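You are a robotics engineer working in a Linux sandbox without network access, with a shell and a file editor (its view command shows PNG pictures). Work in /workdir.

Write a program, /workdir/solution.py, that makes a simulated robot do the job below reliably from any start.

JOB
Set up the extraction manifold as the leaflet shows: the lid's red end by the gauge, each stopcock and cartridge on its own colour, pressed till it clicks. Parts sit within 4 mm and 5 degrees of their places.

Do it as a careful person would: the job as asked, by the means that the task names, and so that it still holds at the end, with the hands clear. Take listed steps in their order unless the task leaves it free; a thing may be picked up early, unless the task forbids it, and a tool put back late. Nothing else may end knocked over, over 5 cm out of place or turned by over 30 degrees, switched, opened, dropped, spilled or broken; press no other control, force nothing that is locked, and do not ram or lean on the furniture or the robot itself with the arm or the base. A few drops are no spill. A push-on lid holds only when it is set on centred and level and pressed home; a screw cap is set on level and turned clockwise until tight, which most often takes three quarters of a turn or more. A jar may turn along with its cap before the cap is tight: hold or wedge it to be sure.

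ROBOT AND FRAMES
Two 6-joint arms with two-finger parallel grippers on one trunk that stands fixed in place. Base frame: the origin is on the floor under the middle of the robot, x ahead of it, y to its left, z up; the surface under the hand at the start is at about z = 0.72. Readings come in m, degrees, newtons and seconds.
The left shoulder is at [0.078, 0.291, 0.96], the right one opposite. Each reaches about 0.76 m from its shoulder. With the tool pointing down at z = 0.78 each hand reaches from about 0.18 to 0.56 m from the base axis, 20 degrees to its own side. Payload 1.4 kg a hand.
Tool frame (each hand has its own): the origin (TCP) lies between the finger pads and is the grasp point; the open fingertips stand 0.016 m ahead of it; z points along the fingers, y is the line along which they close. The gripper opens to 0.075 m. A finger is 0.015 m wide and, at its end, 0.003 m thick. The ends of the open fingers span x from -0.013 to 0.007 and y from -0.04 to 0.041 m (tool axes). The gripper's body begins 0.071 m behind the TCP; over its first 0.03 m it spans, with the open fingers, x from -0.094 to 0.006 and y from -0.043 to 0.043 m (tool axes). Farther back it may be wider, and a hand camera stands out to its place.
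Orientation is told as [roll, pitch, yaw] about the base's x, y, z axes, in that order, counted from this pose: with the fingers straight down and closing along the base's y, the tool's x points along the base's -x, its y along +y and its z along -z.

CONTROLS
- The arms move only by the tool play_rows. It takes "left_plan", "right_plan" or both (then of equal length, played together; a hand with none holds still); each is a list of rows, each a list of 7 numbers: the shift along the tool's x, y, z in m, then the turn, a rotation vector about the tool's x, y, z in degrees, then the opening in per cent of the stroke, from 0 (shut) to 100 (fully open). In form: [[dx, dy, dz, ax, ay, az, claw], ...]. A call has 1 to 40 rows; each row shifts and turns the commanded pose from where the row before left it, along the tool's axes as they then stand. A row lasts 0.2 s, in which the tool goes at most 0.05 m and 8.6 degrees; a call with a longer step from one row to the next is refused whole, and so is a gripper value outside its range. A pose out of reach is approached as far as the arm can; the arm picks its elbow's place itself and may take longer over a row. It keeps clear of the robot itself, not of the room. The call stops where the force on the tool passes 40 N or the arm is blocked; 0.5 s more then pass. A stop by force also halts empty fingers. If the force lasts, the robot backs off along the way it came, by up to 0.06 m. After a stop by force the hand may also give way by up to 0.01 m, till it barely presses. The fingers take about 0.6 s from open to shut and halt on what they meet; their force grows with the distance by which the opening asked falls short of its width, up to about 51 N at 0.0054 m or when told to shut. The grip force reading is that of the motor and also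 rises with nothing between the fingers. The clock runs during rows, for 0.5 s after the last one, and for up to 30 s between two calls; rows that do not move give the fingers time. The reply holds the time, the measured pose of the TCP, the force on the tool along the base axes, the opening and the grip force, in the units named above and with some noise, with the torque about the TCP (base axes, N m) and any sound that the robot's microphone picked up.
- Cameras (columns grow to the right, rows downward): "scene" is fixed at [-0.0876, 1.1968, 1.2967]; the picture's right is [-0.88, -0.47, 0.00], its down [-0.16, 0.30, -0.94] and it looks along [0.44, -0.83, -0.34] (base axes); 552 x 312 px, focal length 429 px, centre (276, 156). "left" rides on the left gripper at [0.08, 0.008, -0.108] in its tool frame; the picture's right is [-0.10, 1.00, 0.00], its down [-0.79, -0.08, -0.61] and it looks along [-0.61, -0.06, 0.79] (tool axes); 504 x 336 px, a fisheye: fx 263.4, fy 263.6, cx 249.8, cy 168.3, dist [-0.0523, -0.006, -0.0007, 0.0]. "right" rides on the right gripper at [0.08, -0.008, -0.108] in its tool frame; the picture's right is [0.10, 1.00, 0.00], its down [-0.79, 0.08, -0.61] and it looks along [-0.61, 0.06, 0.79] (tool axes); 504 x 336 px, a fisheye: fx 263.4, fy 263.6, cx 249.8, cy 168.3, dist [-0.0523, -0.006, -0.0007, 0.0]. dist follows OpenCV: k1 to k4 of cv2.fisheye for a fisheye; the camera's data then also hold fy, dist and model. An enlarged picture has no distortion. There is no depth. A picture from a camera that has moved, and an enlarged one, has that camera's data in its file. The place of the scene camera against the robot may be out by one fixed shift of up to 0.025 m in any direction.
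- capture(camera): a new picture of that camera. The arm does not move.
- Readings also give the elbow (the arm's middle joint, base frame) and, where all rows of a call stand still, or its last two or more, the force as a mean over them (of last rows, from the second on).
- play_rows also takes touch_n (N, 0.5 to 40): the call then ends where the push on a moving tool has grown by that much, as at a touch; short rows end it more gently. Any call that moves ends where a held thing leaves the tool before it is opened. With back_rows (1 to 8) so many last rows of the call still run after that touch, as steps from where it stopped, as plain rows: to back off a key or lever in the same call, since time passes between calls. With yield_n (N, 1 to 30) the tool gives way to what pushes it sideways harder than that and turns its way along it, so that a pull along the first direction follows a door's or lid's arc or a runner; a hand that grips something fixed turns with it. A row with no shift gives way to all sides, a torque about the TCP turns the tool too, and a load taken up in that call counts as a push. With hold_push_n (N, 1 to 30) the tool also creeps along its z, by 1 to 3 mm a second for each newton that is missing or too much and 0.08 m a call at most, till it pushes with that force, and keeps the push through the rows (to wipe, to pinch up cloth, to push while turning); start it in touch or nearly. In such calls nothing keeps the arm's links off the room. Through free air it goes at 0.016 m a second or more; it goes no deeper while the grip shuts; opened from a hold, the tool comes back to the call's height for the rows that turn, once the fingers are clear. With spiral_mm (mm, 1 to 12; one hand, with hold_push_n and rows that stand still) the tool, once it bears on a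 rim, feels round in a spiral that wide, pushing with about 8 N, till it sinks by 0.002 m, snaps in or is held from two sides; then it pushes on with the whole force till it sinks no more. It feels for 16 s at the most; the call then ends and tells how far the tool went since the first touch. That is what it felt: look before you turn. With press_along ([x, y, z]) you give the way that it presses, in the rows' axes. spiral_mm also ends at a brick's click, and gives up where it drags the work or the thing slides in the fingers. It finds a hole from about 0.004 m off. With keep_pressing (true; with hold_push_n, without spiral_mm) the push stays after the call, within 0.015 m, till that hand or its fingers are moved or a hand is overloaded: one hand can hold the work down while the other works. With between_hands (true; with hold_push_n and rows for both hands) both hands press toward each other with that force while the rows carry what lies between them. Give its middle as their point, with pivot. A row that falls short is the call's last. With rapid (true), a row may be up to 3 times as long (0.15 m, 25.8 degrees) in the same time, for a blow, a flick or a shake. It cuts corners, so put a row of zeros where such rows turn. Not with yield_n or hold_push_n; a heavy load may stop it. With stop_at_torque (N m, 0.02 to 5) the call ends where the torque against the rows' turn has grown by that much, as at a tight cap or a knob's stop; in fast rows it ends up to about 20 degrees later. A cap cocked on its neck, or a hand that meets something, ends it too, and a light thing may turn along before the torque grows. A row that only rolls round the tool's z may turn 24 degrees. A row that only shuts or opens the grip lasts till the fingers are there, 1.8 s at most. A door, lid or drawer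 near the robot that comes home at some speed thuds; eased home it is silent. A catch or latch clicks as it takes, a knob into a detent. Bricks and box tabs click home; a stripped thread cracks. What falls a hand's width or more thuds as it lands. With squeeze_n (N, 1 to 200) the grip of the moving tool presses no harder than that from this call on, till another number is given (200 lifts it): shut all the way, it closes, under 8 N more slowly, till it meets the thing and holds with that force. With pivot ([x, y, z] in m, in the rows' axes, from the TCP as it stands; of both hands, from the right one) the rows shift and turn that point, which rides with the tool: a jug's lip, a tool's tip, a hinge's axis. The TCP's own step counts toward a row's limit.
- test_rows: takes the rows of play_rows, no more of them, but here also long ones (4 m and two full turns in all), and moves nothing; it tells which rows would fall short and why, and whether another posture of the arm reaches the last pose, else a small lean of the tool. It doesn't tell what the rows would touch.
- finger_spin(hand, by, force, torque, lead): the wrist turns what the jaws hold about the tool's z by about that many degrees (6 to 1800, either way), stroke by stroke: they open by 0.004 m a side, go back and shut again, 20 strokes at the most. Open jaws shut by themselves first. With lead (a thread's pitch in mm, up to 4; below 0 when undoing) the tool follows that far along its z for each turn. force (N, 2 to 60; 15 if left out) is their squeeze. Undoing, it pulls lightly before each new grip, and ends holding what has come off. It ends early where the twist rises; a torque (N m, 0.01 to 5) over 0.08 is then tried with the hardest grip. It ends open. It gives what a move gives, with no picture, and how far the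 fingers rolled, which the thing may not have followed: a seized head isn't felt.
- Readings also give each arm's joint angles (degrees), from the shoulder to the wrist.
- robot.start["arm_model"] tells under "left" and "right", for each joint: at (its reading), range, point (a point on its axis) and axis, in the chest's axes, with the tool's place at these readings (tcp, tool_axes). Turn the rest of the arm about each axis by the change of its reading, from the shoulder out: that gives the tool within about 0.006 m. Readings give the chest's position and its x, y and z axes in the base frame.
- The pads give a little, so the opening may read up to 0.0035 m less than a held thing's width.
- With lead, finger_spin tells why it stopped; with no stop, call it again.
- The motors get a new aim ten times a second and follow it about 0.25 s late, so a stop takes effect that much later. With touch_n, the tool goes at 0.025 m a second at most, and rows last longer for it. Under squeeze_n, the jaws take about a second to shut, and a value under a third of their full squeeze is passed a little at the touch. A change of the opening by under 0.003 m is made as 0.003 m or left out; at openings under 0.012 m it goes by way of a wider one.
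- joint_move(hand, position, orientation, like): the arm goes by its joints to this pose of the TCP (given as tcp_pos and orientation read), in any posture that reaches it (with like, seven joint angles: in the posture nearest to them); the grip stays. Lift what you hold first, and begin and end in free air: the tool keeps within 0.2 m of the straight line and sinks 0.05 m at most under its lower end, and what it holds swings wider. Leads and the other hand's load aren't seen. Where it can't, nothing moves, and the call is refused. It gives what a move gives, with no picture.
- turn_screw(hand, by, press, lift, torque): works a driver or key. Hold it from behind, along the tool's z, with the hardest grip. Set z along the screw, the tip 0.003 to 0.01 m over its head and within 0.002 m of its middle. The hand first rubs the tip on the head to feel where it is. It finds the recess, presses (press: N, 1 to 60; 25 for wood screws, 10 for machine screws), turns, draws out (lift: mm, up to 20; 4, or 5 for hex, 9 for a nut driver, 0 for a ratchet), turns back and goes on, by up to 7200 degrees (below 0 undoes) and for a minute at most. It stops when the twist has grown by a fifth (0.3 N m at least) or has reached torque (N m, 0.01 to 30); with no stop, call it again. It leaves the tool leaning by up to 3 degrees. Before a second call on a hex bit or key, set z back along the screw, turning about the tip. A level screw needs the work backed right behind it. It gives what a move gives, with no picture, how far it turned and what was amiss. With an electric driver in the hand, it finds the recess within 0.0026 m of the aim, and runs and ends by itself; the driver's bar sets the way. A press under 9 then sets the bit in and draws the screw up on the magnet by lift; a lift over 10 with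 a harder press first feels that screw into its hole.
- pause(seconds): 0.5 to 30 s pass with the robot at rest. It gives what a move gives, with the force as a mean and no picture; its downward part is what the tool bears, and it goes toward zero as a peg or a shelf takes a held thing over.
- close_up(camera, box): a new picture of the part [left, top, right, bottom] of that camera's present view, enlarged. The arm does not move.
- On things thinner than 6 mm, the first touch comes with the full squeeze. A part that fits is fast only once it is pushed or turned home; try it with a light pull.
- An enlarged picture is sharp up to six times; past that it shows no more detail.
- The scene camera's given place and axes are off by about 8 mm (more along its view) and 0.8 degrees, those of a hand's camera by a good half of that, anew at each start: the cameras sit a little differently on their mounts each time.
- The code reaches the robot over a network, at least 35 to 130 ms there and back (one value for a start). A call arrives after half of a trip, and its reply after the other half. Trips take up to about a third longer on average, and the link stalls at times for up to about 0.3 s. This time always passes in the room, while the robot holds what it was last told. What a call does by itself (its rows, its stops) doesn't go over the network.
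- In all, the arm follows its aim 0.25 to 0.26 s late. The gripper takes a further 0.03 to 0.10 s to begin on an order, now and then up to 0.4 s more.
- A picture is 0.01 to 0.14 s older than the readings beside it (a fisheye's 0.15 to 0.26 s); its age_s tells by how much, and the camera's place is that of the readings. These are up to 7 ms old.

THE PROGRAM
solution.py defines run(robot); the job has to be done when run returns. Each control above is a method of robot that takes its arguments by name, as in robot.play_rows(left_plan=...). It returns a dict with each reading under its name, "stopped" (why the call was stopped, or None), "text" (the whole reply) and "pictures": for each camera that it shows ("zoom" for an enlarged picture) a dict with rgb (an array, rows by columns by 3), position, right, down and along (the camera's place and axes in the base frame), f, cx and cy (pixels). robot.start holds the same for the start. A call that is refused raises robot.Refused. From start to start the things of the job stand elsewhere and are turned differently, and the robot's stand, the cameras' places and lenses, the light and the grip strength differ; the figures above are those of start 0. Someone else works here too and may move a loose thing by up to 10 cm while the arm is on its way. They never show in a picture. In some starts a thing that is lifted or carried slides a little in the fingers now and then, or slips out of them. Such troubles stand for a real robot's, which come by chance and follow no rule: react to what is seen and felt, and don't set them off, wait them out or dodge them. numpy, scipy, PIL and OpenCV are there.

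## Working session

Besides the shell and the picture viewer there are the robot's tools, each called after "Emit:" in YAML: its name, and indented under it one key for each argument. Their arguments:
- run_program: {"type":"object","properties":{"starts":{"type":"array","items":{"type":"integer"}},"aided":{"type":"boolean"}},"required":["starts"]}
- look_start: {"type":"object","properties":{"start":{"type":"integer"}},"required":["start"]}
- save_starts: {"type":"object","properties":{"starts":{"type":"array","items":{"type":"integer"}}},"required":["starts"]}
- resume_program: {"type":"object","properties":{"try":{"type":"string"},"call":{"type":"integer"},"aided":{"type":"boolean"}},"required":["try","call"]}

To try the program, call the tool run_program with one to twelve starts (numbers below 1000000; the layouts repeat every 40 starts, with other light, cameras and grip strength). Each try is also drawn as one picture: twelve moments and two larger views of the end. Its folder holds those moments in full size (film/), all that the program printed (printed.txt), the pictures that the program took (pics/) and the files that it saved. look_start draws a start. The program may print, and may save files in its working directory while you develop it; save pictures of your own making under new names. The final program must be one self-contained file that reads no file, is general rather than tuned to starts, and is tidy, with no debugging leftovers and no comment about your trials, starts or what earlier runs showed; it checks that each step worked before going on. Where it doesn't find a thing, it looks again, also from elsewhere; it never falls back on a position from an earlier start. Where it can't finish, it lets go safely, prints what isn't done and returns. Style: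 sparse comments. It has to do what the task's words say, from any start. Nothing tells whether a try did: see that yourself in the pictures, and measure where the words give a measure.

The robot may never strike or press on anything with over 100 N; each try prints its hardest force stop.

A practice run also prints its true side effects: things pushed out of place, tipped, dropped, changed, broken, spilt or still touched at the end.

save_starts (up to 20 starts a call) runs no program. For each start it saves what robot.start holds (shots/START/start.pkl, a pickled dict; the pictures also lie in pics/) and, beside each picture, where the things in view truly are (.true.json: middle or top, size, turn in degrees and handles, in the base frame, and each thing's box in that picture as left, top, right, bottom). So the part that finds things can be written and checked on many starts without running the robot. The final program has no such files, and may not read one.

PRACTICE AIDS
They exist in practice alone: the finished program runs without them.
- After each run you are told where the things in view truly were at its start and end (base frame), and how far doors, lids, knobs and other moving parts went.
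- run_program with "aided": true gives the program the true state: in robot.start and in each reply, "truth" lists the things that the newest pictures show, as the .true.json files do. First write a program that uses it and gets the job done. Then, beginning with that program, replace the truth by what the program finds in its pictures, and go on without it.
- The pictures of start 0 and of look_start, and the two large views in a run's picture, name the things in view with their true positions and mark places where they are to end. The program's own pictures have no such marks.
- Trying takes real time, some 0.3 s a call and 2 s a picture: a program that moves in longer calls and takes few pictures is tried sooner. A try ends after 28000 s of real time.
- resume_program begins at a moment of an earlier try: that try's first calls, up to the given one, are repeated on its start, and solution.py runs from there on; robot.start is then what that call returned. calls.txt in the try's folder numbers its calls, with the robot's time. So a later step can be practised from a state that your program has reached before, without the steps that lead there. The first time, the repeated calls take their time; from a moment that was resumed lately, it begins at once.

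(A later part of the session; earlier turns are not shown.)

```bash
cd /workdir && cat src/75_hands.py
```

```text
# ---------------------------------------------------------------- picking and putting

HOVER = 0.014
# How far off a thing's lower end may be and still go in.
PLAY = {"vial": 0.0014, "stopcock": 0.001, "cartridge": 0.002}
PECKS = [np.zeros(3)] * 2 + [radius * heading(angle * DEG) for radius, angles in ((1.3, (0, 180, 60, 240, 120, 300)), (2.5, (30, 210, 90, 270)))
                             for angle in angles]
# How the carrier is tilted into a corner of the tank: shift, roll and pitch, push.
TILTING = [((-0.008, -0.008, 0), (8, 3), (0, 0, -2)),
           ((0, -0.008, 0), (8, 3), (3.5, 0, -2)),
           ((0, -0.008, -0.005), (8, 0), (2.5, 0, -2)),
           ((0, 0, -0.005), (8, 0), (1.4, 3, -2)),
           ((0, 0, -0.016), (0, 0), (1, 1.4, -4))]


def overtop(thing, tool):
    """How far the thing stands above the fingertips."""
    return max(thing.corners[:, 2].max() - apply(tool, TIP_CORNERS)[:, 2].min(), 0)


def hover_over(arm, thing, tool):
    above, slack = reachable(arm, shifted(tool, (overtop(thing, tool) + np.array([[0.035], [0.025], [0.015], [0.005]])) * EZ))
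    return above[np.argmax(slack > -2 * DEG)]


class Hands(Eyes):
    def best_gap(self, arm, thing, tool, width):
        """The opening that leaves the fingers most room on both their sides."""
        gaps = opening(thing.kind, width, thing.upright) + np.arange(0, 0.013, 0.002)
        room = self.space(thing).clearance(*arm_spheres(arm, np.tile(arm.ik(tool)[0], (len(gaps), 1)), gaps))
        return gaps[np.minimum(room, (gaps - gaps[0]) / 2 + 0.001).argmax()]

    # -- picking

    def look_at(self, arm, thing, leg, earlier=()):
        """Spots the thing; a round one that turns out to be rolled is still taken from the same side."""
        before, view = thing.pose, self.spot(arm, thing, earlier)
        spin = spin_between(before, thing.pose) if thing.kind in LYING else 0
        leg.grasp = flat(0, 0, 0, -spin) @ leg.grasp
        return view, abs(spin)

    def approach(self, thing, plan):
        """Brings a hand over the thing for the grip that plan() gives, and has it look from there."""
        view = None
        for count in range(4):
            leg, spin = plan(), 0
            arm, goal = leg.arm, thing.pose @ leg.grasp
            note_leg(leg)
            hover = hover_over(arm, thing, goal)
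            fresh = view and view.arm is arm and span(arm.q, hover) < 0.08
            if not fresh:
                self.forget_corrections()
            self.travel(arm, hover, self.best_gap(arm, thing, goal, leg.width))
            if not fresh:
                view, spin = self.look_at(arm, thing, leg)
            change = twist_of(thing.pose @ leg.grasp @ inv(goal), goal[:3, 3])
            if norm(change[:3]) < 0.005 and norm(change[3:]) < 8 * DEG and (count or spin < 15 * DEG):
                return leg, view
        raise Failed(f"the {thing} keeps moving")

    def pick(self, thing, plan):
        leg, view = self.approach(thing, plan)
        arm, goal = leg.arm, thing.pose @ leg.grasp
        arm.glide(shifted(goal, (overtop(thing, goal) + 0.005) * EZ))
        self.look_at(arm, thing, leg, [view])
        goal = thing.pose @ leg.grasp
        height = apply(goal, PADS)[2]
        arm.take_aim(shifted(goal, (apply(arm.tool, PADS)[2] - height) * EZ), PADS, 0.0012, 2 * DEG, 3)
        arm.rise(height + 0.003 - apply(arm.tool, PADS)[2], 0.006)
        arm.take_aim(goal, PADS, 0.0015, 2.5 * DEG, 2)
        if thing.upright:
            arm.dip(PADS, height)
            arm.settle(PADS, height)
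        else:
            arm.dip(PADS, height - apply(goal, TIP_CORNERS)[:, 2].min() + thing.corners[:, 2].min() - 0.0025)
        if apply(arm.tool, PADS)[2] > height + 0.009:
            for rack in (t for t in self.others(thing) if "rack" in t.kind):
                rack.lost = Space([rack.hull]).clearance(apply(arm.tool, PADS)[None, None], np.zeros(1), 0.06)[0] < 0.05
            raise Failed("the fingers landed on something")
        # The pads square the thing up, but leave it as it lay along them.
        miss = twist_of(inv(arm.tool) @ goal, PADS) * (1, 0, 1, 0, 1, 0)
        arm.width, arm.clicked = leg.width, False
        arm.grip(0, 6)
        note("shut", arm.gap, 1000 * miss[:3], miss[4] / DEG)
        if arm.emptied or arm.gap > leg.width + 0.003:
            raise Failed(f"the fingers did not close on the {thing}")
        lift, thing.host, thing.depth, thing.fast = thing.depth + 0.02, None, 0.0, False
        arm.hold(thing, arm.tool @ motion(miss, PADS) @ inv(leg.grasp))
        arm.weight = WEIGHT.get(thing.kind, 0.0)
        arm.rise(lift + 0.003 * arm.weight)
        self.check_hold(arm)
        return leg

    # -- putting

    def best_seat(self, arm, stations):
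        """The station, turned if it may be, that suits the grip best."""
        thing, space, least, chosen = arm.held, self.space(arm.held), np.inf, None
        for station in sorted(stations, key=lambda s: np.min(s.cost)):
            if np.min(station.cost) < least:
                spins = SPINS if thing.kind in LYING and station.free_turn else SPINS[:1]
                grips = Grips(arm.grasp[None], np.array([arm.width]), 0, spins)
                costs = station.cost + visit_costs(arm, thing.kind, grips, station, space, 0.3, 1)[0]
                if costs.min() < least:
                    least, chosen = costs.min(), replace(station, local=station.local @ spins[costs.argmin()])
        if not chosen:
            raise Failed(f"the {thing} can't be set down with this grip")
        note("seat", least, chosen.host, yaw_of(chosen.local) / DEG, chosen.drop)
        return chosen

    def post_helper(self, arm, station):
        """The other hand looks at the opening from the side."""
        aside = unit(arm.tool[:3, 1] * (1, 1, 0))
        return self.watch([arm.other], station.mouth + 0.004 * EZ,
                          lambda way: abs(unit(way * (1, 1, 0)) @ aside) - 1.5 * norm(way) - 1.5 * abs(unit(way)[:, 2] - 0.55))

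    def put(self, arm, stations):
        thing, helper = arm.held, None
        self.forget_corrections()

        def hover():
            return arm.above(arm.tool_for(station, station.depth), arm.tip, HOVER + 0.002 * arm.weight)

        for _ in range(3):
            station = self.best_seat(arm, stations)
            self.travel(arm, hover())
            if station.depth:
                helper = self.post_helper(arm, station)
                self.sight(arm, helper, thing, station)
            if span(arm.q, hover()) < 0.025:
                break
        if station.depth and thing.kind == "lid":
            self.set_lid_on(arm, station)
            return
        if station.depth:
            (self.tilt_in if thing.kind == "carrier" else self.enter)(arm, helper, station)
        self.lower(arm, station)
        if station.clicks and not arm.clicked:
            self.click(arm, station)
        self.release(arm, station)
        if station.depth and not thing.fast:
            self.check_seat(arm, helper, thing, station)

    def enter(self, arm, helper, station):
        """Dips the held thing's end into its opening; where it lands on the rim, looks and aims anew."""
        thing, play = arm.held, PLAY[arm.held.kind]
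        for count, peck in enumerate(PECKS):
            if count:
                for height in 0.01, 0.014:
                    if (thing.at() - station.mouth)[2] < 0.005:
                        arm.dip(arm.tip, station.mouth[2] + height)
                self.sight(arm, helper, thing, station)
            goal = shifted(arm.tool_for(station, station.depth), play * peck)
            if arm.take_aim(goal, arm.tip, 0.4 * play, 1.3 * DEG) > 2.5 * play:
                self.sight(arm, helper, thing, station)
                arm.take_aim(shifted(arm.tool_for(station, station.depth), play * peck), arm.tip, 0.4 * play, 1.3 * DEG)
            arm.dip(arm.tip, station.mouth[2] - 0.0045)
            note("dipped", 1000 * (thing.at() - station.mouth))
            deeper = shifted(arm.tool, max(station.mouth[2] - 0.011 - thing.at()[2], -0.008) * EZ)
            arm.press(deeper, -(5 if thing.kind in PARTS else 0.5) * EZ, arm.tip)
            miss = thing.at() - station.mouth
            note("PECK", thing.kind, station.host.kind, count, 1000 * miss)
            if arm.clicked or miss[2] < -0.004 and norm(miss[:2]) < 0.006:
                return
        raise Failed(f"the {thing} did not go in")

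    def set_lid_on(self, arm, station):
        lid = arm.held
        arm.take_aim(arm.tool_for(station, station.depth), arm.tip, 0.0008, 0.5 * DEG)
        arm.dip(arm.tip, station.pose[2, 3] - 0.006)
        note("lowered", 1000 * (lid.at() - station.pose[:3, 3]))
        self.release(arm, station)
        self.spot_lid(arm, lid)
        self.ease_home(lid, station)

    def tilt_in(self, arm, helper, station):
        """Sets one corner of the carrier into the tank, slides it against the walls there and levels it."""
        thing = arm.held

        def tool(corner, shift, tilt):
            frame, level = station.pose[:3, :3], arm.tool_for(station, station.depth)
            lean = frame @ (-corner[1] * tilt[0], corner[0] * tilt[1], 0) * DEG
            return shifted(turned(level, lean, station.mouth), frame @ (corner * shift))

        def ease(corner):
            slack = reachable(arm, np.array([tool(corner, shift, tilt) for shift, tilt, _ in TILTING]))[1]
            return min(slack.min(), 3 * DEG) + DEG * CHANCE.random()

        for count, corner in enumerate(sorted(np.array(list(product((1, -1), (1, -1), [1]))), key=ease)[:0:-1]):
            if count:
                arm.rise(station.mouth[2] + 0.016 - thing.at()[2], 0.005)
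                arm.glide(arm.tool_for(station, station.depth + 0.016), 0.005)
                self.sight(arm, helper, thing, station)
            first = tool(corner, *TILTING[0][:2])
            arm.glide(shifted(first, 0.02 * EZ), 0.005)
            arm.take_aim(first, arm.tip, 0.0015, 0.8 * DEG, 3)
            arm.dip(arm.tip, station.mouth[2] + 0.002)
            for shift, tilt, force in TILTING:
                arm.press(tool(corner, shift, tilt), station.pose[:3, :3] @ (corner * force), arm.tip, 4)
                note("tilting", corner[:2], *twist_of(inv(station.pose) @ shifted(thing.pose, -station.depth * EZ), np.zeros(3)).reshape(2, 3) * [[1000], [1 / DEG]])
            arm.press(arm.tool_for(station, station.depth - 0.03), -2 * EZ, arm.tip, 4)
            self.check_hold(arm)
            note("sunk", 1000 * (thing.corners[::2, 2] - station.mouth[2]))
            if thing.corners[::2, 2].max() < station.mouth[2] - 0.014:
                return
        raise Failed(f"the {thing} did not go in")

    def lower(self, arm, station):
        """Lowers the held thing till it rests, or to where it is to be let fall."""
        thing = arm.held
        for peck in PECKS[1:8]:
            lean = cross(peck, EZ) * 1.7 * DEG
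            goal = turned(arm.tool_for(station, 0), lean, station.pose[:3, 3] + 0.05 * EZ)
            if thing.at()[2] - station.pose[2, 3] > 0.004:
                arm.glide(goal, 0.007, False)
            if station.clicks:
                return
            if not station.drop:
                arm.press(goal, -(3 + arm.weight) * EZ, arm.tip, 2)
            note("lowered", 1000 * (thing.at() - station.pose[:3, 3]))
            if thing.at()[2] - station.pose[2, 3] < (0.01 if station.drop else 0.005) or not station.depth:
                return
            arm.rise(0.009)
        raise Failed(f"the {thing} did not go right down")

    def click(self, arm, station):
        """Presses ever harder till the thing clicks."""
        with suppress(Failed):
            for force in 8, 14, 18, 23, 28:
                stopped = arm.press(arm.tool_for(station, 0), -force * EZ, arm.tip)
                miss = arm.held.at() - station.pose[:3, 3]
                note("press", force, hardest_push(arm, arm.q), 1000 * miss, stopped)
                if arm.clicked or "force" in (stopped or "") or norm(miss[:2]) > 0.008 or miss[2] < -0.012:
                    break
        if not arm.clicked:
            raise Failed(f"the {arm.held} did not click")

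    def release(self, arm, station):
        thing, arm.held, arm.weight = arm.held, None, 0.0
        slip = (thing.kind in SIGNS) * (thing.at() - station.seat[:3, 3]) * (1, 1, 0)
        thing.pose, thing.fast = shifted(station.seat, slip), arm.clicked
        thing.host, thing.depth = station.host, station.depth + station.drop
        if thing.kind in LYING:
            arm.press(arm.tool_for(station, 0), np.zeros(3), arm.tip, 2)
        elif not station.drop:
            arm.follow([arm.q], False)
        arm.grip(self.best_gap(arm, thing, arm.tool, arm.width), 4)
        arm.rise(overtop(thing, arm.tool) + 0.012)

    def check_seat(self, arm, helper, thing, station):
        place = self.sight(arm, helper, thing, station)
        if place is None:
            thing.host = thing.host if thing.kind in WEIGHT else None
            raise Missing(thing)
        miss = twist_of(inv(thing.pose) @ place, np.zeros(3))
        note("SEATED", thing, 1000 * miss[:3], miss[3:] / DEG)
        if thing.kind in LYING and station.holds(replace(thing, pose=place)):
            place = thing.pose @ flat(0, 0, 0, spin_between(thing.pose, place))
        thing.pose = place

    def ease_home(self, lid, station):
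        """Pushes the lid along and across, toward its low side or the middle, till it has dropped in and goes no farther."""
        def miss():
            return twist_of(inv(flat(*station.pose[:3, 3], yaw_of(station.pose))) @ lid.pose, np.zeros(3))

        axis, stops = 0, 0
        for count in range(7):
            off = miss()
            high_side = off[:2] + (-0.12 * off[4], 0.15 * off[3])
            way = -math.copysign(1, high_side[axis]) * heading(yaw_of(lid.pose) + axis * math.pi / 2)
            stopped = self.nudge_lid(lid, way, abs(off[axis]) + 0.015, 5 + count / 2)
            axis, stops = (1 - axis, stops + 1) if stopped else (axis, 0)
            note_lid(f"after {not stopped}", self, lid, station)
            if stops >= 2 and norm(miss()[:3]) < 0.018 and norm(miss()[3:5]) < 3.2 * DEG:
                self.relocate(station.host, flat(*lid.at()[:2], TABLE, yaw_of(lid.pose)))
                lid.pose, lid.fast = station.pose, True
                return
        raise Failed("the lid did not drop in")

    def nudge_lid(self, lid, way, length, force):
        """Pushes the lid by its bar; tells whether it came to a stop within this length."""
        spot = lid.centre + 0.094 * lid.pose[:3, 0] * round(-way @ lid.pose[:3, 0]) - 0.004 * way
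        chosen = pusher(lid, spot, 0.035 * way, [0.0205], self.arms, self.space(lid))
        if not chosen:
            raise Failed("the lid can't be pushed home")
        arm, start = chosen[0], shifted(chosen[1], -0.003 * way - lid.centre)
        self.forget_corrections()
        self.travel(arm, hover_over(arm, lid, shifted(start, lid.centre)))
        arm.grip(0, 4)
        self.spot_lid(arm, lid)
        note_lid("before", self, lid, Station(self.the("tank"), flat(0, 0, 0.109, 0)))
        start = shifted(start, lid.centre)
        arm.glide(shifted(start, 0.02 * EZ))
        arm.take_aim(start, PADS, 0.0015, 3 * DEG, 2)
        arm.dip(PADS, apply(start, PADS)[2])
        arm.settle(PADS, apply(start, PADS)[2])
        steps = np.arange(0, 0.05, 0.001)
        touch = Space([lid.hull]).clearance(*arm_spheres(arm, arm.ik(shifted(start, steps[:, None] * way))[0], 0)) < 0
        note("push", arm.side, way @ lid.pose[:3, :3], "tool z", start[:3, 2] @ lid.pose[:3, :3], "x", start[:3, 0] @ lid.pose[:3, :3], "gap", touch.argmax(), arm.q / DEG)
        gone = arm.urge(way, steps[touch.argmax()] + length, force) - steps[touch.argmax()]
        lid.pose = shifted(lid.pose, max(gone - 0.005, 0) * way)
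        arm.glide(start, 0.005, False)
        arm.rise(0.035)
        self.spot_lid(arm, lid)
        return gone < length

    def shove(self, thing):
        """Pushes or pulls a thing that can't be gripped to a better place, with the shut fingertips."""
        arm, start, way, length = plan_shove(thing, self.arms, self.space(thing))
        self.forget_corrections()
        self.travel(arm, hover_over(arm, thing, start))
        before, weight = thing.centre, WEIGHT.get(thing.kind, 0)
        self.spot(arm, thing)
        if norm(thing.centre - before) < 0.008:
            start = shifted(start, thing.centre - before)
            arm.grip(0, 4)
            arm.glide(shifted(start, (overtop(thing, start) + 0.005) * EZ))
            arm.glide(start, 0.005, False)
            arm.press(start, -weight * EZ, PADS)
            arm.press(shifted(start, length * way), weight * (0.7 * way - EZ), PADS, 12)
            note("shoved", way, length, 1000 * (arm.tool - start)[:3, 3])
            self.relocate(thing, shifted(thing.pose, (arm.tool - start)[:3, 3] * (1, 1, 0)))
            arm.rise(overtop(thing, arm.tool) + 0.02)
            thing.lost = True

    def recover(self):
        """After a mishap, empty hands open and all hands back away."""
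        for arm in self.arms:
            if arm.held and arm.emptied:
                arm.held.lost, arm.held, arm.weight = True, None, 0.0
            if not arm.held and not arm.claw:
                arm.grip(max(arm.gap, arm.width) + 0.008, 4)
            self.withdraw(arm)
```

```bash
cd /workdir && cat src/72_eyes.py src/80_job.py
```

```text
# ---------------------------------------------------------------- moving the arms, and looking again

GOOD = {"tank": 0.24, "carrier": 0.42, "lid": 0.42, "vial": 0.31, "stopcock": 0.28, "cartridge": 0.34,
        "vial rack": 0.3, "stopcock rack": 0.3, "cartridge rack": 0.3}
LOOKOUTS = np.array([(x, y, TABLE) for x in (0.35, 0.57) for y in (-0.46, -0.22, 0.02, 0.26, 0.5)])
RETREATS = PARKED + np.outer((75, 50, 25, 0), (DEG, 0, 0, 0, 0, 0))


class Barred(Failed):
    """No way was found for the arm, and it has not moved."""


class Missing(Failed):
    def __init__(self, thing):
        super().__init__(f"the {thing} is not where it was")
        thing.lost = True


def resting(thing):
    """How well the pose of a thing at rest is known, as seen from a hand."""
    spin = 0.3 if thing.kind == "stopcock" else 0.01
    if thing.kind not in LYING:
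        return spread_matrix((0.004, 0.004, 0.003), (0.007, 0.007, 0.02))
    if thing.upright:
        return spread_matrix((0.004, 0.004, 0.003), (0.025, 0.025, spin))
    return spread_matrix((0.003, 0.006, 0.006), (0.2, 0.015, spin), frame_along(thing.axis, EZ))


def in_hand(arm):
    """A held thing lies midway between the pads, and may have slid or swung along them."""
    if arm.held.kind in LYING:
        prior = spread_matrix((0.003, 0.0006, 0.003), (0.02, 0.08, 0.02), arm.tool[:3, :3])
    else:
        prior = spread_matrix((0.003, 0.001, 0.003), (0.06, 0.08, 0.02), arm.held.pose[:3, :3])
    if arm.held.kind == "stopcock":
        spin = np.outer(*[np.r_[0, 0, 0, arm.held.axis]] * 2)
        prior = (np.eye(6) - spin) @ prior @ (np.eye(6) - spin) + spin / 0.2 ** 2
    lever = np.eye(6)
    lever[:3, 3:] = -skew(apply(arm.tool, PADS) - arm.held.centre)
    return lever.T @ prior @ lever


def wedged(carrier, tank, end):
    """The carrier with one end down in the tank and the other on its rim."""
    return Thing(carrier.kind, tank.pose @ pose(turn(1, -end * 27 * DEG), (end * 0.016, 0, 0.064)))


def trusted(found):
    return found.quality > GOOD[found.thing.kind] + 3 / (found.count + 10)


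def fit_pair(groups, priors, views, others, anchor):
    """Fits two groups of things in the views of one or both hands; the anchor group ties the cameras together."""
    def place(k, seen_in):
        found = pinpoint(groups[k], priors[k], seen_in, others + groups[1 - k])
        if trusted(found):
            groups[k] = [t.moved(found.thing.pose @ inv(groups[k][0].pose)) for t in groups[k]]

    groups, views = list(groups), list(views)
    place(anchor, views[-1:])
    if len(views) > 1:
        seen = locate(groups[anchor], spread_matrix(0.004, 0.01), views[:1], others + groups[1 - anchor])
        views[0] = views[0].moved(inv(seen.change))
    place(1 - anchor, views)
    return fit_all(groups, priors + [LOOSE, FIXED][-len(views):], views, others, 0.002)


class Eyes(Bench):
    def go(self, arm, goal, gap=None):
        around = self.space(arm.held, arm=arm), max(arm.gap, gap or 0), load_of(arm)
        hubs = RETREATS[around[0].clearance(*arm_spheres(arm, RETREATS, *around[1:]), 0.03) > 0.025]
        for stops in [arm.q, goal], *([arm.q, hub, goal] for hub in hubs):
            legs = [clear_path(arm, a, b, *around) for a, b in zip(stops, stops[1:])]
            if all(legs):
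                break
        else:
            raise Barred("no free way for the arm")
        path = [arm.q]
        for q in sum(legs, []):
            if span(path[-1], q) > 0:
                path += arm.joint_path(q, path[-1], 0.8 if arm.weight else 1.1) + [q]
        note("travel", arm.side, len(path), goal / DEG)
        aims, before = arm.aims_for(path[1:] + [goal]), arm.motor
        rows = arm.rows(aims[:len(aims) // 2])
        if gap and not arm.held:
            arm.set_gap(gap)
        if play({arm: rows + arm.rows(aims[len(aims) // 2:])}):
            raise Failed("the arm was stopped on its way")
        if span(arm.q, goal) > 0.06 and abs(arm.stray).max() < 2.2 * DEG:
            raise Failed("the arm fell short")
        if abs(arm.stray).max() > 2.2 * DEG:
            arm.anchor()
            arm.follow([goal], False)
        else:
            arm.learn(before)
        note("arrived", (arm.q - goal) / DEG)

    def travel(self, arm, goal, gap=None):
        """Takes the arm through free air to these joint angles; the other arm makes way."""
        other = arm.other
        sweep = arm_spheres(arm, np.linspace(arm.q, goal, 12), max(arm.gap, gap or 0), load_of(arm))
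        clear = (q for q in [other.q, *RETREATS] if Space(arm_solids(other, q)).clearance(*sweep, 0.04).min() > 0.028)
        aside = next(clear, PARKED)
        if span(other.q, aside) > 0.03:
            self.go(other, aside)
        self.go(arm, goal, gap)

    def withdraw(self, arm):
        """Lifts the hand straight up till it is clear of everything."""
        heights = np.arange(0, 0.15, 0.01)
        q, slack = reachable(arm, shifted(arm.tool, heights[:, None] * EZ))
        spheres = arm_spheres(arm, q, arm.gap, load_of(arm))
        tight = (self.space(arm.held).clearance(*spheres) < 0.008) | (headroom(*spheres) < 0.04)
        if tight[0]:
            arm.rise(heights[tight & (slack > -3 * DEG)].max(initial=0) + 0.01)

    def watch(self, arms, point, worth):
        """Takes one of these hands to the worthiest place from which its camera sees the point."""
        choices = []
        for arm in arms:
            other, camera = arm.other, arm.tool @ arm.mount
            q, eyes = vantages(arm, point)
            if unit(apply(inv(camera), point)) @ (0, -0.3, 0.95) > 0.95:
                q, eyes = np.r_[q, [arm.q]], np.r_[eyes, [camera[:3, 3]]]
            score = worth(eyes - point) - 0.3 * span(q, arm.q) + 0.15 * (span(q, arm.q) == 0)
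            centres, radii = arm_spheres(other, other.q[None], other.gap)
            for spot in point + np.outer((0, 0.012), EZ):
                score -= 0.7 * (self.space(other.held).solids.cast(spot, unit(eyes - spot))[0] < norm(eyes - spot))
            order = np.argsort(-score)
            order = order[in_sight(eyes[order], point, centres[0], radii + 0.003)][:600]
            score[order] -= 0.4 * ~in_sight(eyes[order], point + 0.012 * EZ, centres[0], radii + 0.001)
            order = order[np.argsort(-score[order])][:300]
            if len(order):
                spheres = arm_spheres(arm, q[order], arm.gap if arm.held else STROKE, load_of(arm))
                room = self.space(arm.held, arm=arm).clearance(*spheres, 0.04)
                choices += [(score[k], arm, q[k]) for k in order[(room > 0.03) & (headroom(*spheres) > 0.12)][:48:8]]
        for score, arm, q in sorted(choices, key=lambda choice: -choice[0]):
            note("watch", arm.side, score)
            with suppress(Barred):
                if span(q, arm.q) > 0:
                    (self.go if arm.other.held else self.travel)(arm, q, STROKE)
                return arm
        return None

    # -- measuring

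    def forget_corrections(self):
        for arm in self.arms:
            arm.correct(-arm.bias)

    def adopt(self, thing, place, arms):
        """Takes over a measured pose. A small shift is put down to the arms; returns their correction."""
        shift = replace(thing, pose=place).centre - thing.centre
        excess = shift * (1, 1, 0) * max(1 - 0.004 / (norm(shift[:2]) + 1e-9), 0)
        self.relocate(thing, shifted(place, -shift))
        self.relocate(thing.root, shifted(thing.root.pose, excess))
        for arm in arms:
            arm.correct(excess - shift)
        return pose(None, excess - shift)

    def spot(self, arm, thing, earlier=()):
        """Checks a resting thing's pose from where the hand is."""
        views = [*earlier, self.zoom(arm, thing.corners, 0.015)]
        found = pinpoint([thing], resting(thing), views, self.others(thing))
        note_fit("spot", [thing], [found], self.others(thing))
        if not trusted(found):
            raise Missing(thing)
        return views[-1].moved(self.adopt(thing, found.thing.pose, [arm]))

    def spot_lid(self, arm, lid):
        """Finds how the loose lid lies on the tank: level, or with either side dropped in."""
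        views, others = [self.zoom(arm, lid.corners, 0.015)], self.others(lid)
        level = flat(*lid.at()[:2], lid.host.at(0.1135)[2], yaw_of(lid.pose))
        prior = spread_matrix((0.005, 0.005, 0.005), (0.025, 0.025, 0.015), level[:3, :3])
        found = best([locate([replace(lid, pose=level @ pose(turn(0, roll * DEG)))], prior, views, others) for roll in (0, -5, 5)])
        note_fit("lid", [lid], [found], others)
        if not trusted(found):
            raise Missing(lid)
        lid.pose = found.thing.pose

    def check_hold(self, arm):
        thing = arm.held
        found = locate([thing], in_hand(arm), [self.zoom(arm, thing.corners, 0.01)], self.others(thing))
        note_fit("hold", [thing], [found], self.others(thing))
        if trusted(found):
            arm.hold(thing, found.thing.pose)

    def sight(self, arm, helper, thing, station):
        """Measures a thing and its station's host in the same pictures, and returns the thing's pose if it was seen."""
        host, points = station.host, np.r_[thing.corners, [station.mouth]]
        groups = [[thing], [host.host, host] if host.kind == "stopcock" else [host]]
        host, others = groups[1][0], self.others(*groups[0], *groups[1])
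        priors = [in_hand(arm) if arm.held else resting(thing), resting(host)]
        views = [self.zoom(a, points, 0.015) for a in (helper, arm) if a]
        tries = []
        for anchor in [0] if host.kind == "tank" else [1, 0]:
            if not tries or any(len(s) > 40 and s.mean() < 0.4 for found in tries[0] for s in found.scores):
                tries.append(fit_pair(groups, priors, views, others, anchor))
        fits = max(tries, key=lambda pair: pair[0].quality + pair[1].quality)
        note_fit("sight", [thing, host], fits, others, groups[1][1:])
        if fits[1].quality < 0.7 * GOOD[host.kind] and (host.kind != "tank" or fits[1].count > 60):
            raise Missing(host)
        if trusted(fits[0]) and arm.held:
            if station.free_turn and thing.kind in LYING:
                station.local = station.local @ flat(0, 0, 0, spin_between(thing.pose, fits[0].thing.pose))
            arm.hold(thing, fits[0].thing.pose)
        if helper:
            helper.correct(apply(fits[0].views[0].pose @ inv(views[0].pose), station.mouth) - station.mouth)
        correction = self.adopt(host, fits[1].thing.pose, [a for a in (helper, arm) if a]) if trusted(fits[1]) else np.eye(4)
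        return correction @ fits[0].thing.pose if trusted(fits[0]) else None

    # -- searching

    def search(self, thing, holes=()):
        """Looks for a lost thing: where it last was, then all over the bench. A stack is told by its top."""
        stack = self.stack(thing)
        for t in stack:
            t.lost = False
        thing = max([thing] + [t for t in stack if t.kind in SIGNS and t.fast], key=lambda t: t.centre[2])
        thing.lost, last = True, thing.centre * (1, 1, 0) + TABLE * EZ
        arms = [arm for arm in self.arms if not arm.weight]
        for arm in (arm for arm in self.arms if arm.weight):
            with suppress(Barred):
                self.travel(arm, RETREATS[1])
        for point in [last, *sorted(LOOKOUTS, key=lambda p: norm(p - last))]:
            views = []
            for angle in np.array([0, 120, 240]) * DEG:
                aside = heading(angle + math.atan2(point[1], point[0]))
                arm = self.watch(arms, point + 0.05 * aside + 0.05 * EZ, lambda way: -6 * norm(way - 0.1 * aside - 0.26 * EZ))
                if arm:
                    views.append(self.picture(arm))
            found = views and self.recognise(thing, holes, views, point)
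            note_search(thing, found, views, self.others(thing))
            if found and found.quality > GOOD[thing.kind] + 0.05:
                if thing.kind in SIGNS and thing.fast:
                    root = thing.root
                    self.relocate(root, rested(root.moved(found.thing.pose @ inv(thing.pose))))
                else:
                    self.relocate(thing, found.thing.pose)
                    thing.host, thing.depth = found.thing.host, found.thing.depth
                thing.lost = False
                self.count_vials()
                self.fence()
                return
        raise Stuck(f"the {thing} is nowhere to be seen")

    def recognise(self, thing, holes, views, point):
        """The best fit of a lost thing to views of the bench round this point."""
        def overhead(floor=TABLE):
            half = 0.25 if thing.kind in SIGNS or thing.host else 0.18
            return Overhead(views, (point[:2] - half, point[:2] + half), floor)

        def big(one, floor=TABLE):
            beside = [t for t in self.others(*self.stack(one.root)) if t.kind in SIGNS and one.kind not in WEIGHT]
            found = find_big(one.kind, overhead(floor), beside)
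            if found and one.kind not in ("lid", "tank") and found.thing.pose[:3, 0] @ one.pose[:3, 0] < 0:
                found.thing.pose = found.thing.pose @ flat(0, 0, 0, math.pi)
            return found

        def near(kind):
            return [t for t in others if t.kind == kind and norm((t.centre - point)[:2]) < 0.22]

        others, fits = self.others(*self.stack(thing)), []
        if thing.kind in WEIGHT and not thing.fast:
            inside = [0.009] * (thing.kind == "carrier")
            floors = [TABLE] + [tank.at(height)[2] for tank in near("tank") for height in [0.114] + inside]
            guesses = [found.thing for floor in floors for found in [big(thing, floor)] if found]
            guesses += [wedged(thing, tank, end) for tank in near("tank") for end in (-1, 1) if inside]
            fits = [self.lodged(guess, views) for guess in guesses]
        elif thing.kind in SIGNS:
            fits = [big(thing, thing.at()[2] if thing.fast else TABLE)]
        else:
            rack = thing.host and "rack" in thing.host.kind and big(thing.host)
            if rack and trusted(rack):
                self.relocate(thing.host, rack.thing.pose)
            for floor in [TABLE] + [lid.at(0.015)[2] for lid in near("lid")]:
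                fits += find_lying([thing.kind], thing.colour, overhead(floor), others)
        for hole in (h for h in holes if thing.kind in LYING and norm((h.mouth - point)[:2]) < 0.2):
            guess = Thing(thing.kind, hole.seat, thing.colour, hole.host, hole.depth + hole.drop)
            fits.append(pinpoint([guess], resting(guess), views, others))
        return best([f for f in fits if f and all(norm(t.centre - f.thing.centre) > 0.01 for t in others)])

    def lodged(self, guess, views):
        """A carrier or lid may rest aslant on something, and in or on the tank."""
        loose = spread_matrix((0.008, 0.008, 0.01), (0.12, 0.06, 0.04), guess.pose[:3, :3])
        found, aslant, tank = fit([guess], resting(guess), views, [], 0.002), locate([guess], loose, views, []), self.the("tank")
        found = aslant if aslant.quality > found.quality + 0.08 else found
        x, y, z = apply(inv(tank.pose), found.thing.at())
        if abs(x) < 0.12 and abs(y) < 0.05:
            found.thing.host, found.thing.depth = tank, max(EXTENT["tank"][2] - z, 0)
        return found
# ---------------------------------------------------------------- the job

STEPS = ("carrier", "vial", "lid", "stopcock", "cartridge")
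FLOOR = 0.009


class Job(Hands):
    def need(self, kind, colour=UNKNOWN):
        """The thing as it is known; one that hasn't been seen yet counts as lost."""
        if not self.the(kind, colour):
            self.things.append(Thing(kind, flat(0.45, 0, TABLE, 0), colour, lost=True))
        return self.the(kind, colour)

    def found(self, kind):
        if self.need(kind).lost:
            self.search(self.the(kind))
        return self.the(kind)

    def vacant(self, stations, thing):
        return [s for s in stations if all(norm(t.at() - s.pose[:3, 3]) > 0.012 for t in self.others(thing) if t.kind in LYING)]

    def port(self, colour):
        return Station(self.the("lid"), flat(row(0.035)[colour], 0, 0.023, 0), 0.009, 1)

    def stops(self, thing):
        """Handy places to set the thing down for a new grip: its rack's holes, its port, or across the tank's rim."""
        rack = self.the(thing.kind + " rack")
        if thing.kind == "lid":
            return [Station(self.the("tank"), flat(x, 0, 0.118, yaw * DEG), 0, 0.5)
                    for x in (-0.05, 0, 0.05) for yaw in range(0, 360, 15) if 25 < yaw % 180 < 155]
        holes = [Station(rack, flat(x, 0, SEAT[thing.kind], 0), SUNK[thing.kind], 1) for x in row(0.04) if rack and not rack.lost]
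        return self.vacant(holes, thing) + ([self.port(thing.colour)] if thing.kind == "stopcock" else [])

    def spots(self, thing):
        return self.stops(thing) + free_spots(thing, self.space(thing), 36)

    def refuges(self, thing, cost=0.0):
        """Where to leave a thing that can't go to its goal; at worst on its end, to fall over."""
        spots = [replace(s, cost=s.cost + cost) for s in self.spots(thing)]
        return spots + [Station(None, pose(None, s.pose[:3, 3]), 0, cost + 30) for s in spots if not s.upright]

    def plan(self, thing, goals, whim, limit):
        legs = []
        for relays in self.stops, self.spots:
            if not legs or legs[0].cost > 10 + whim:
                legs += filter(None, [route(thing, goals, lambda: relays(thing), self.arms, self.space(thing), whim, limit)])
        if not legs:
            raise Stuck(f"the {thing} can't be reached")
        return legs[-1]

    def holder(self, thing):
        return next((arm for arm in self.arms if arm.held is thing), None)

    def carry(self, thing, goals, mishaps, limit):
        """One leg of the thing's way. After a mishap with the thing in hand, it is tried again or set down in turn."""
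        aims, cost = goals if mishaps % 2 else [], 10
        if not self.holder(thing):
            leg = self.pick(thing, lambda: self.plan(thing, goals, 0.6 * mishaps, limit))
            aims, cost = goals if leg.station in goals else [leg.station], leg.cost + 6
        self.put(self.holder(thing), aims + self.refuges(thing, cost))

    def catch_up(self, thing, goals):
        """Finds the thing again, and whatever else has to be known to move it."""
        for host in [t for t in self.things if t.lost and t.kind in SIGNS and t is not thing]:
            with suppress(Stuck):
                self.search(host)
            for t in self.stack(host):
                t.lost = False
        if thing.lost:
            self.search(thing, goals + self.stops(thing))

    def move(self, thing, shoves, limit):
        """Takes the thing to its place, in as many legs as it takes; tells whether it got there.

        Where all its grips cost more than the limit it is shoved first, so many times at most."""
        note("==", thing, shoves, limit)
        goals, mishaps, troubled, stuck = self.goals(thing), 0, False, False
        for _ in range(10 + 2 * shoves):
            try:
                if troubled:
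                    self.recover()
                troubled = False
                self.catch_up(thing, goals)
                if any(goal.holds(thing) for goal in goals):
                    thing.fast |= thing.kind in WEIGHT
                    note_checkpoint(self, thing)
                    return True
                if stuck:
                    self.shove(thing)
                    shoves, stuck = shoves - 1, False
                else:
                    self.carry(thing, goals, mishaps, limit)
            except Stuck as trouble:
                note("STUCK", trouble)
                if stuck or not shoves or thing.lost:
                    break
                stuck = True
            except (Failed, self.robot.Refused) as trouble:
                note("TROUBLE", trouble, thing.centre)
                mishaps, troubled, stuck = mishaps + 1, True, False
        self.let_go()
        return any(goal.holds(thing) for goal in goals)

    def let_go(self):
        """Sets down whatever is still held; at worst right where it is."""
        for last in False, False, True:
            with suppress(Failed, self.robot.Refused):
                self.recover()
                for arm in self.arms:
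                    if arm.held and last:
                        thing, arm.held = arm.held, None
                        arm.rise(TABLE + 0.002 - thing.corners[:, 2].min())
                        thing.lost, arm.weight = True, 0.0
                        self.recover()
                    elif arm.held:
                        self.put(arm, self.refuges(arm.held))

    # -- the leaflet's steps

    def goals(self, thing):
        if thing.kind == "carrier":
            return [Station(self.found("tank"), flat(0, 0, FLOOR + drop, yaw), 0.118 - FLOOR - drop, 100 * drop, drop=drop)
                    for drop in (0, 0.01, 0.02, 0.03) for yaw in (0, math.pi)]
        if thing.kind == "vial":
            return self.vacant([Station(self.the("carrier"), flat(x, 0, 0.004, 0), 0.063) for x in row(0.035)], thing)[:2]
        if thing.kind == "lid":
            return [Station(self.the("tank"), flat(0, 0, 0.109, 0), 0.009)]
        if thing.kind == "stopcock":
            port = replace(self.port(thing.colour), cost=0, clicks=True)
            return [replace(port, free_turn=False), replace(port, cost=12)]
        return [Station(self.the("stopcock", thing.colour), flat(0, 0, 0.032, 0), 0.009, clicks=True)]

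    def members(self, kind):
        if kind == "vial":
            self.found("vial rack")
            return [t for t in self.things if t.kind == "vial"]
        return [self.need(kind, colour) for colour in (range(6) if kind in PARTS else [UNKNOWN])]

    def place(self, things):
        """Brings all these things to their places, the easy ones first."""
        for shoves, daring in (0, 1), (0, 1), (4, 1.3), (3, 99):
            things = [t for t in things if not self.move(t, shoves, daring * (5 if t.kind in LYING else 2.2))]
        if things:
            raise Failed("not in place: " + ", ".join(map(str, things)))

    def park(self):
        self.let_go()
        for arm in self.arms:
            with suppress(Failed, self.robot.Refused):
                self.travel(arm, RETREATS[1], STROKE)


def run(robot):
    job, steps = Job(robot), list(STEPS)
    try:
        job.survey()
        while steps:
            job.place(job.members(steps[0]))
            steps.pop(0)
        print("The manifold is set up.")
    except (Failed, robot.Refused) as trouble:
        print(f"Stopped ({trouble}). Steps not done: {', '.join(steps)}.")
    job.park()
```

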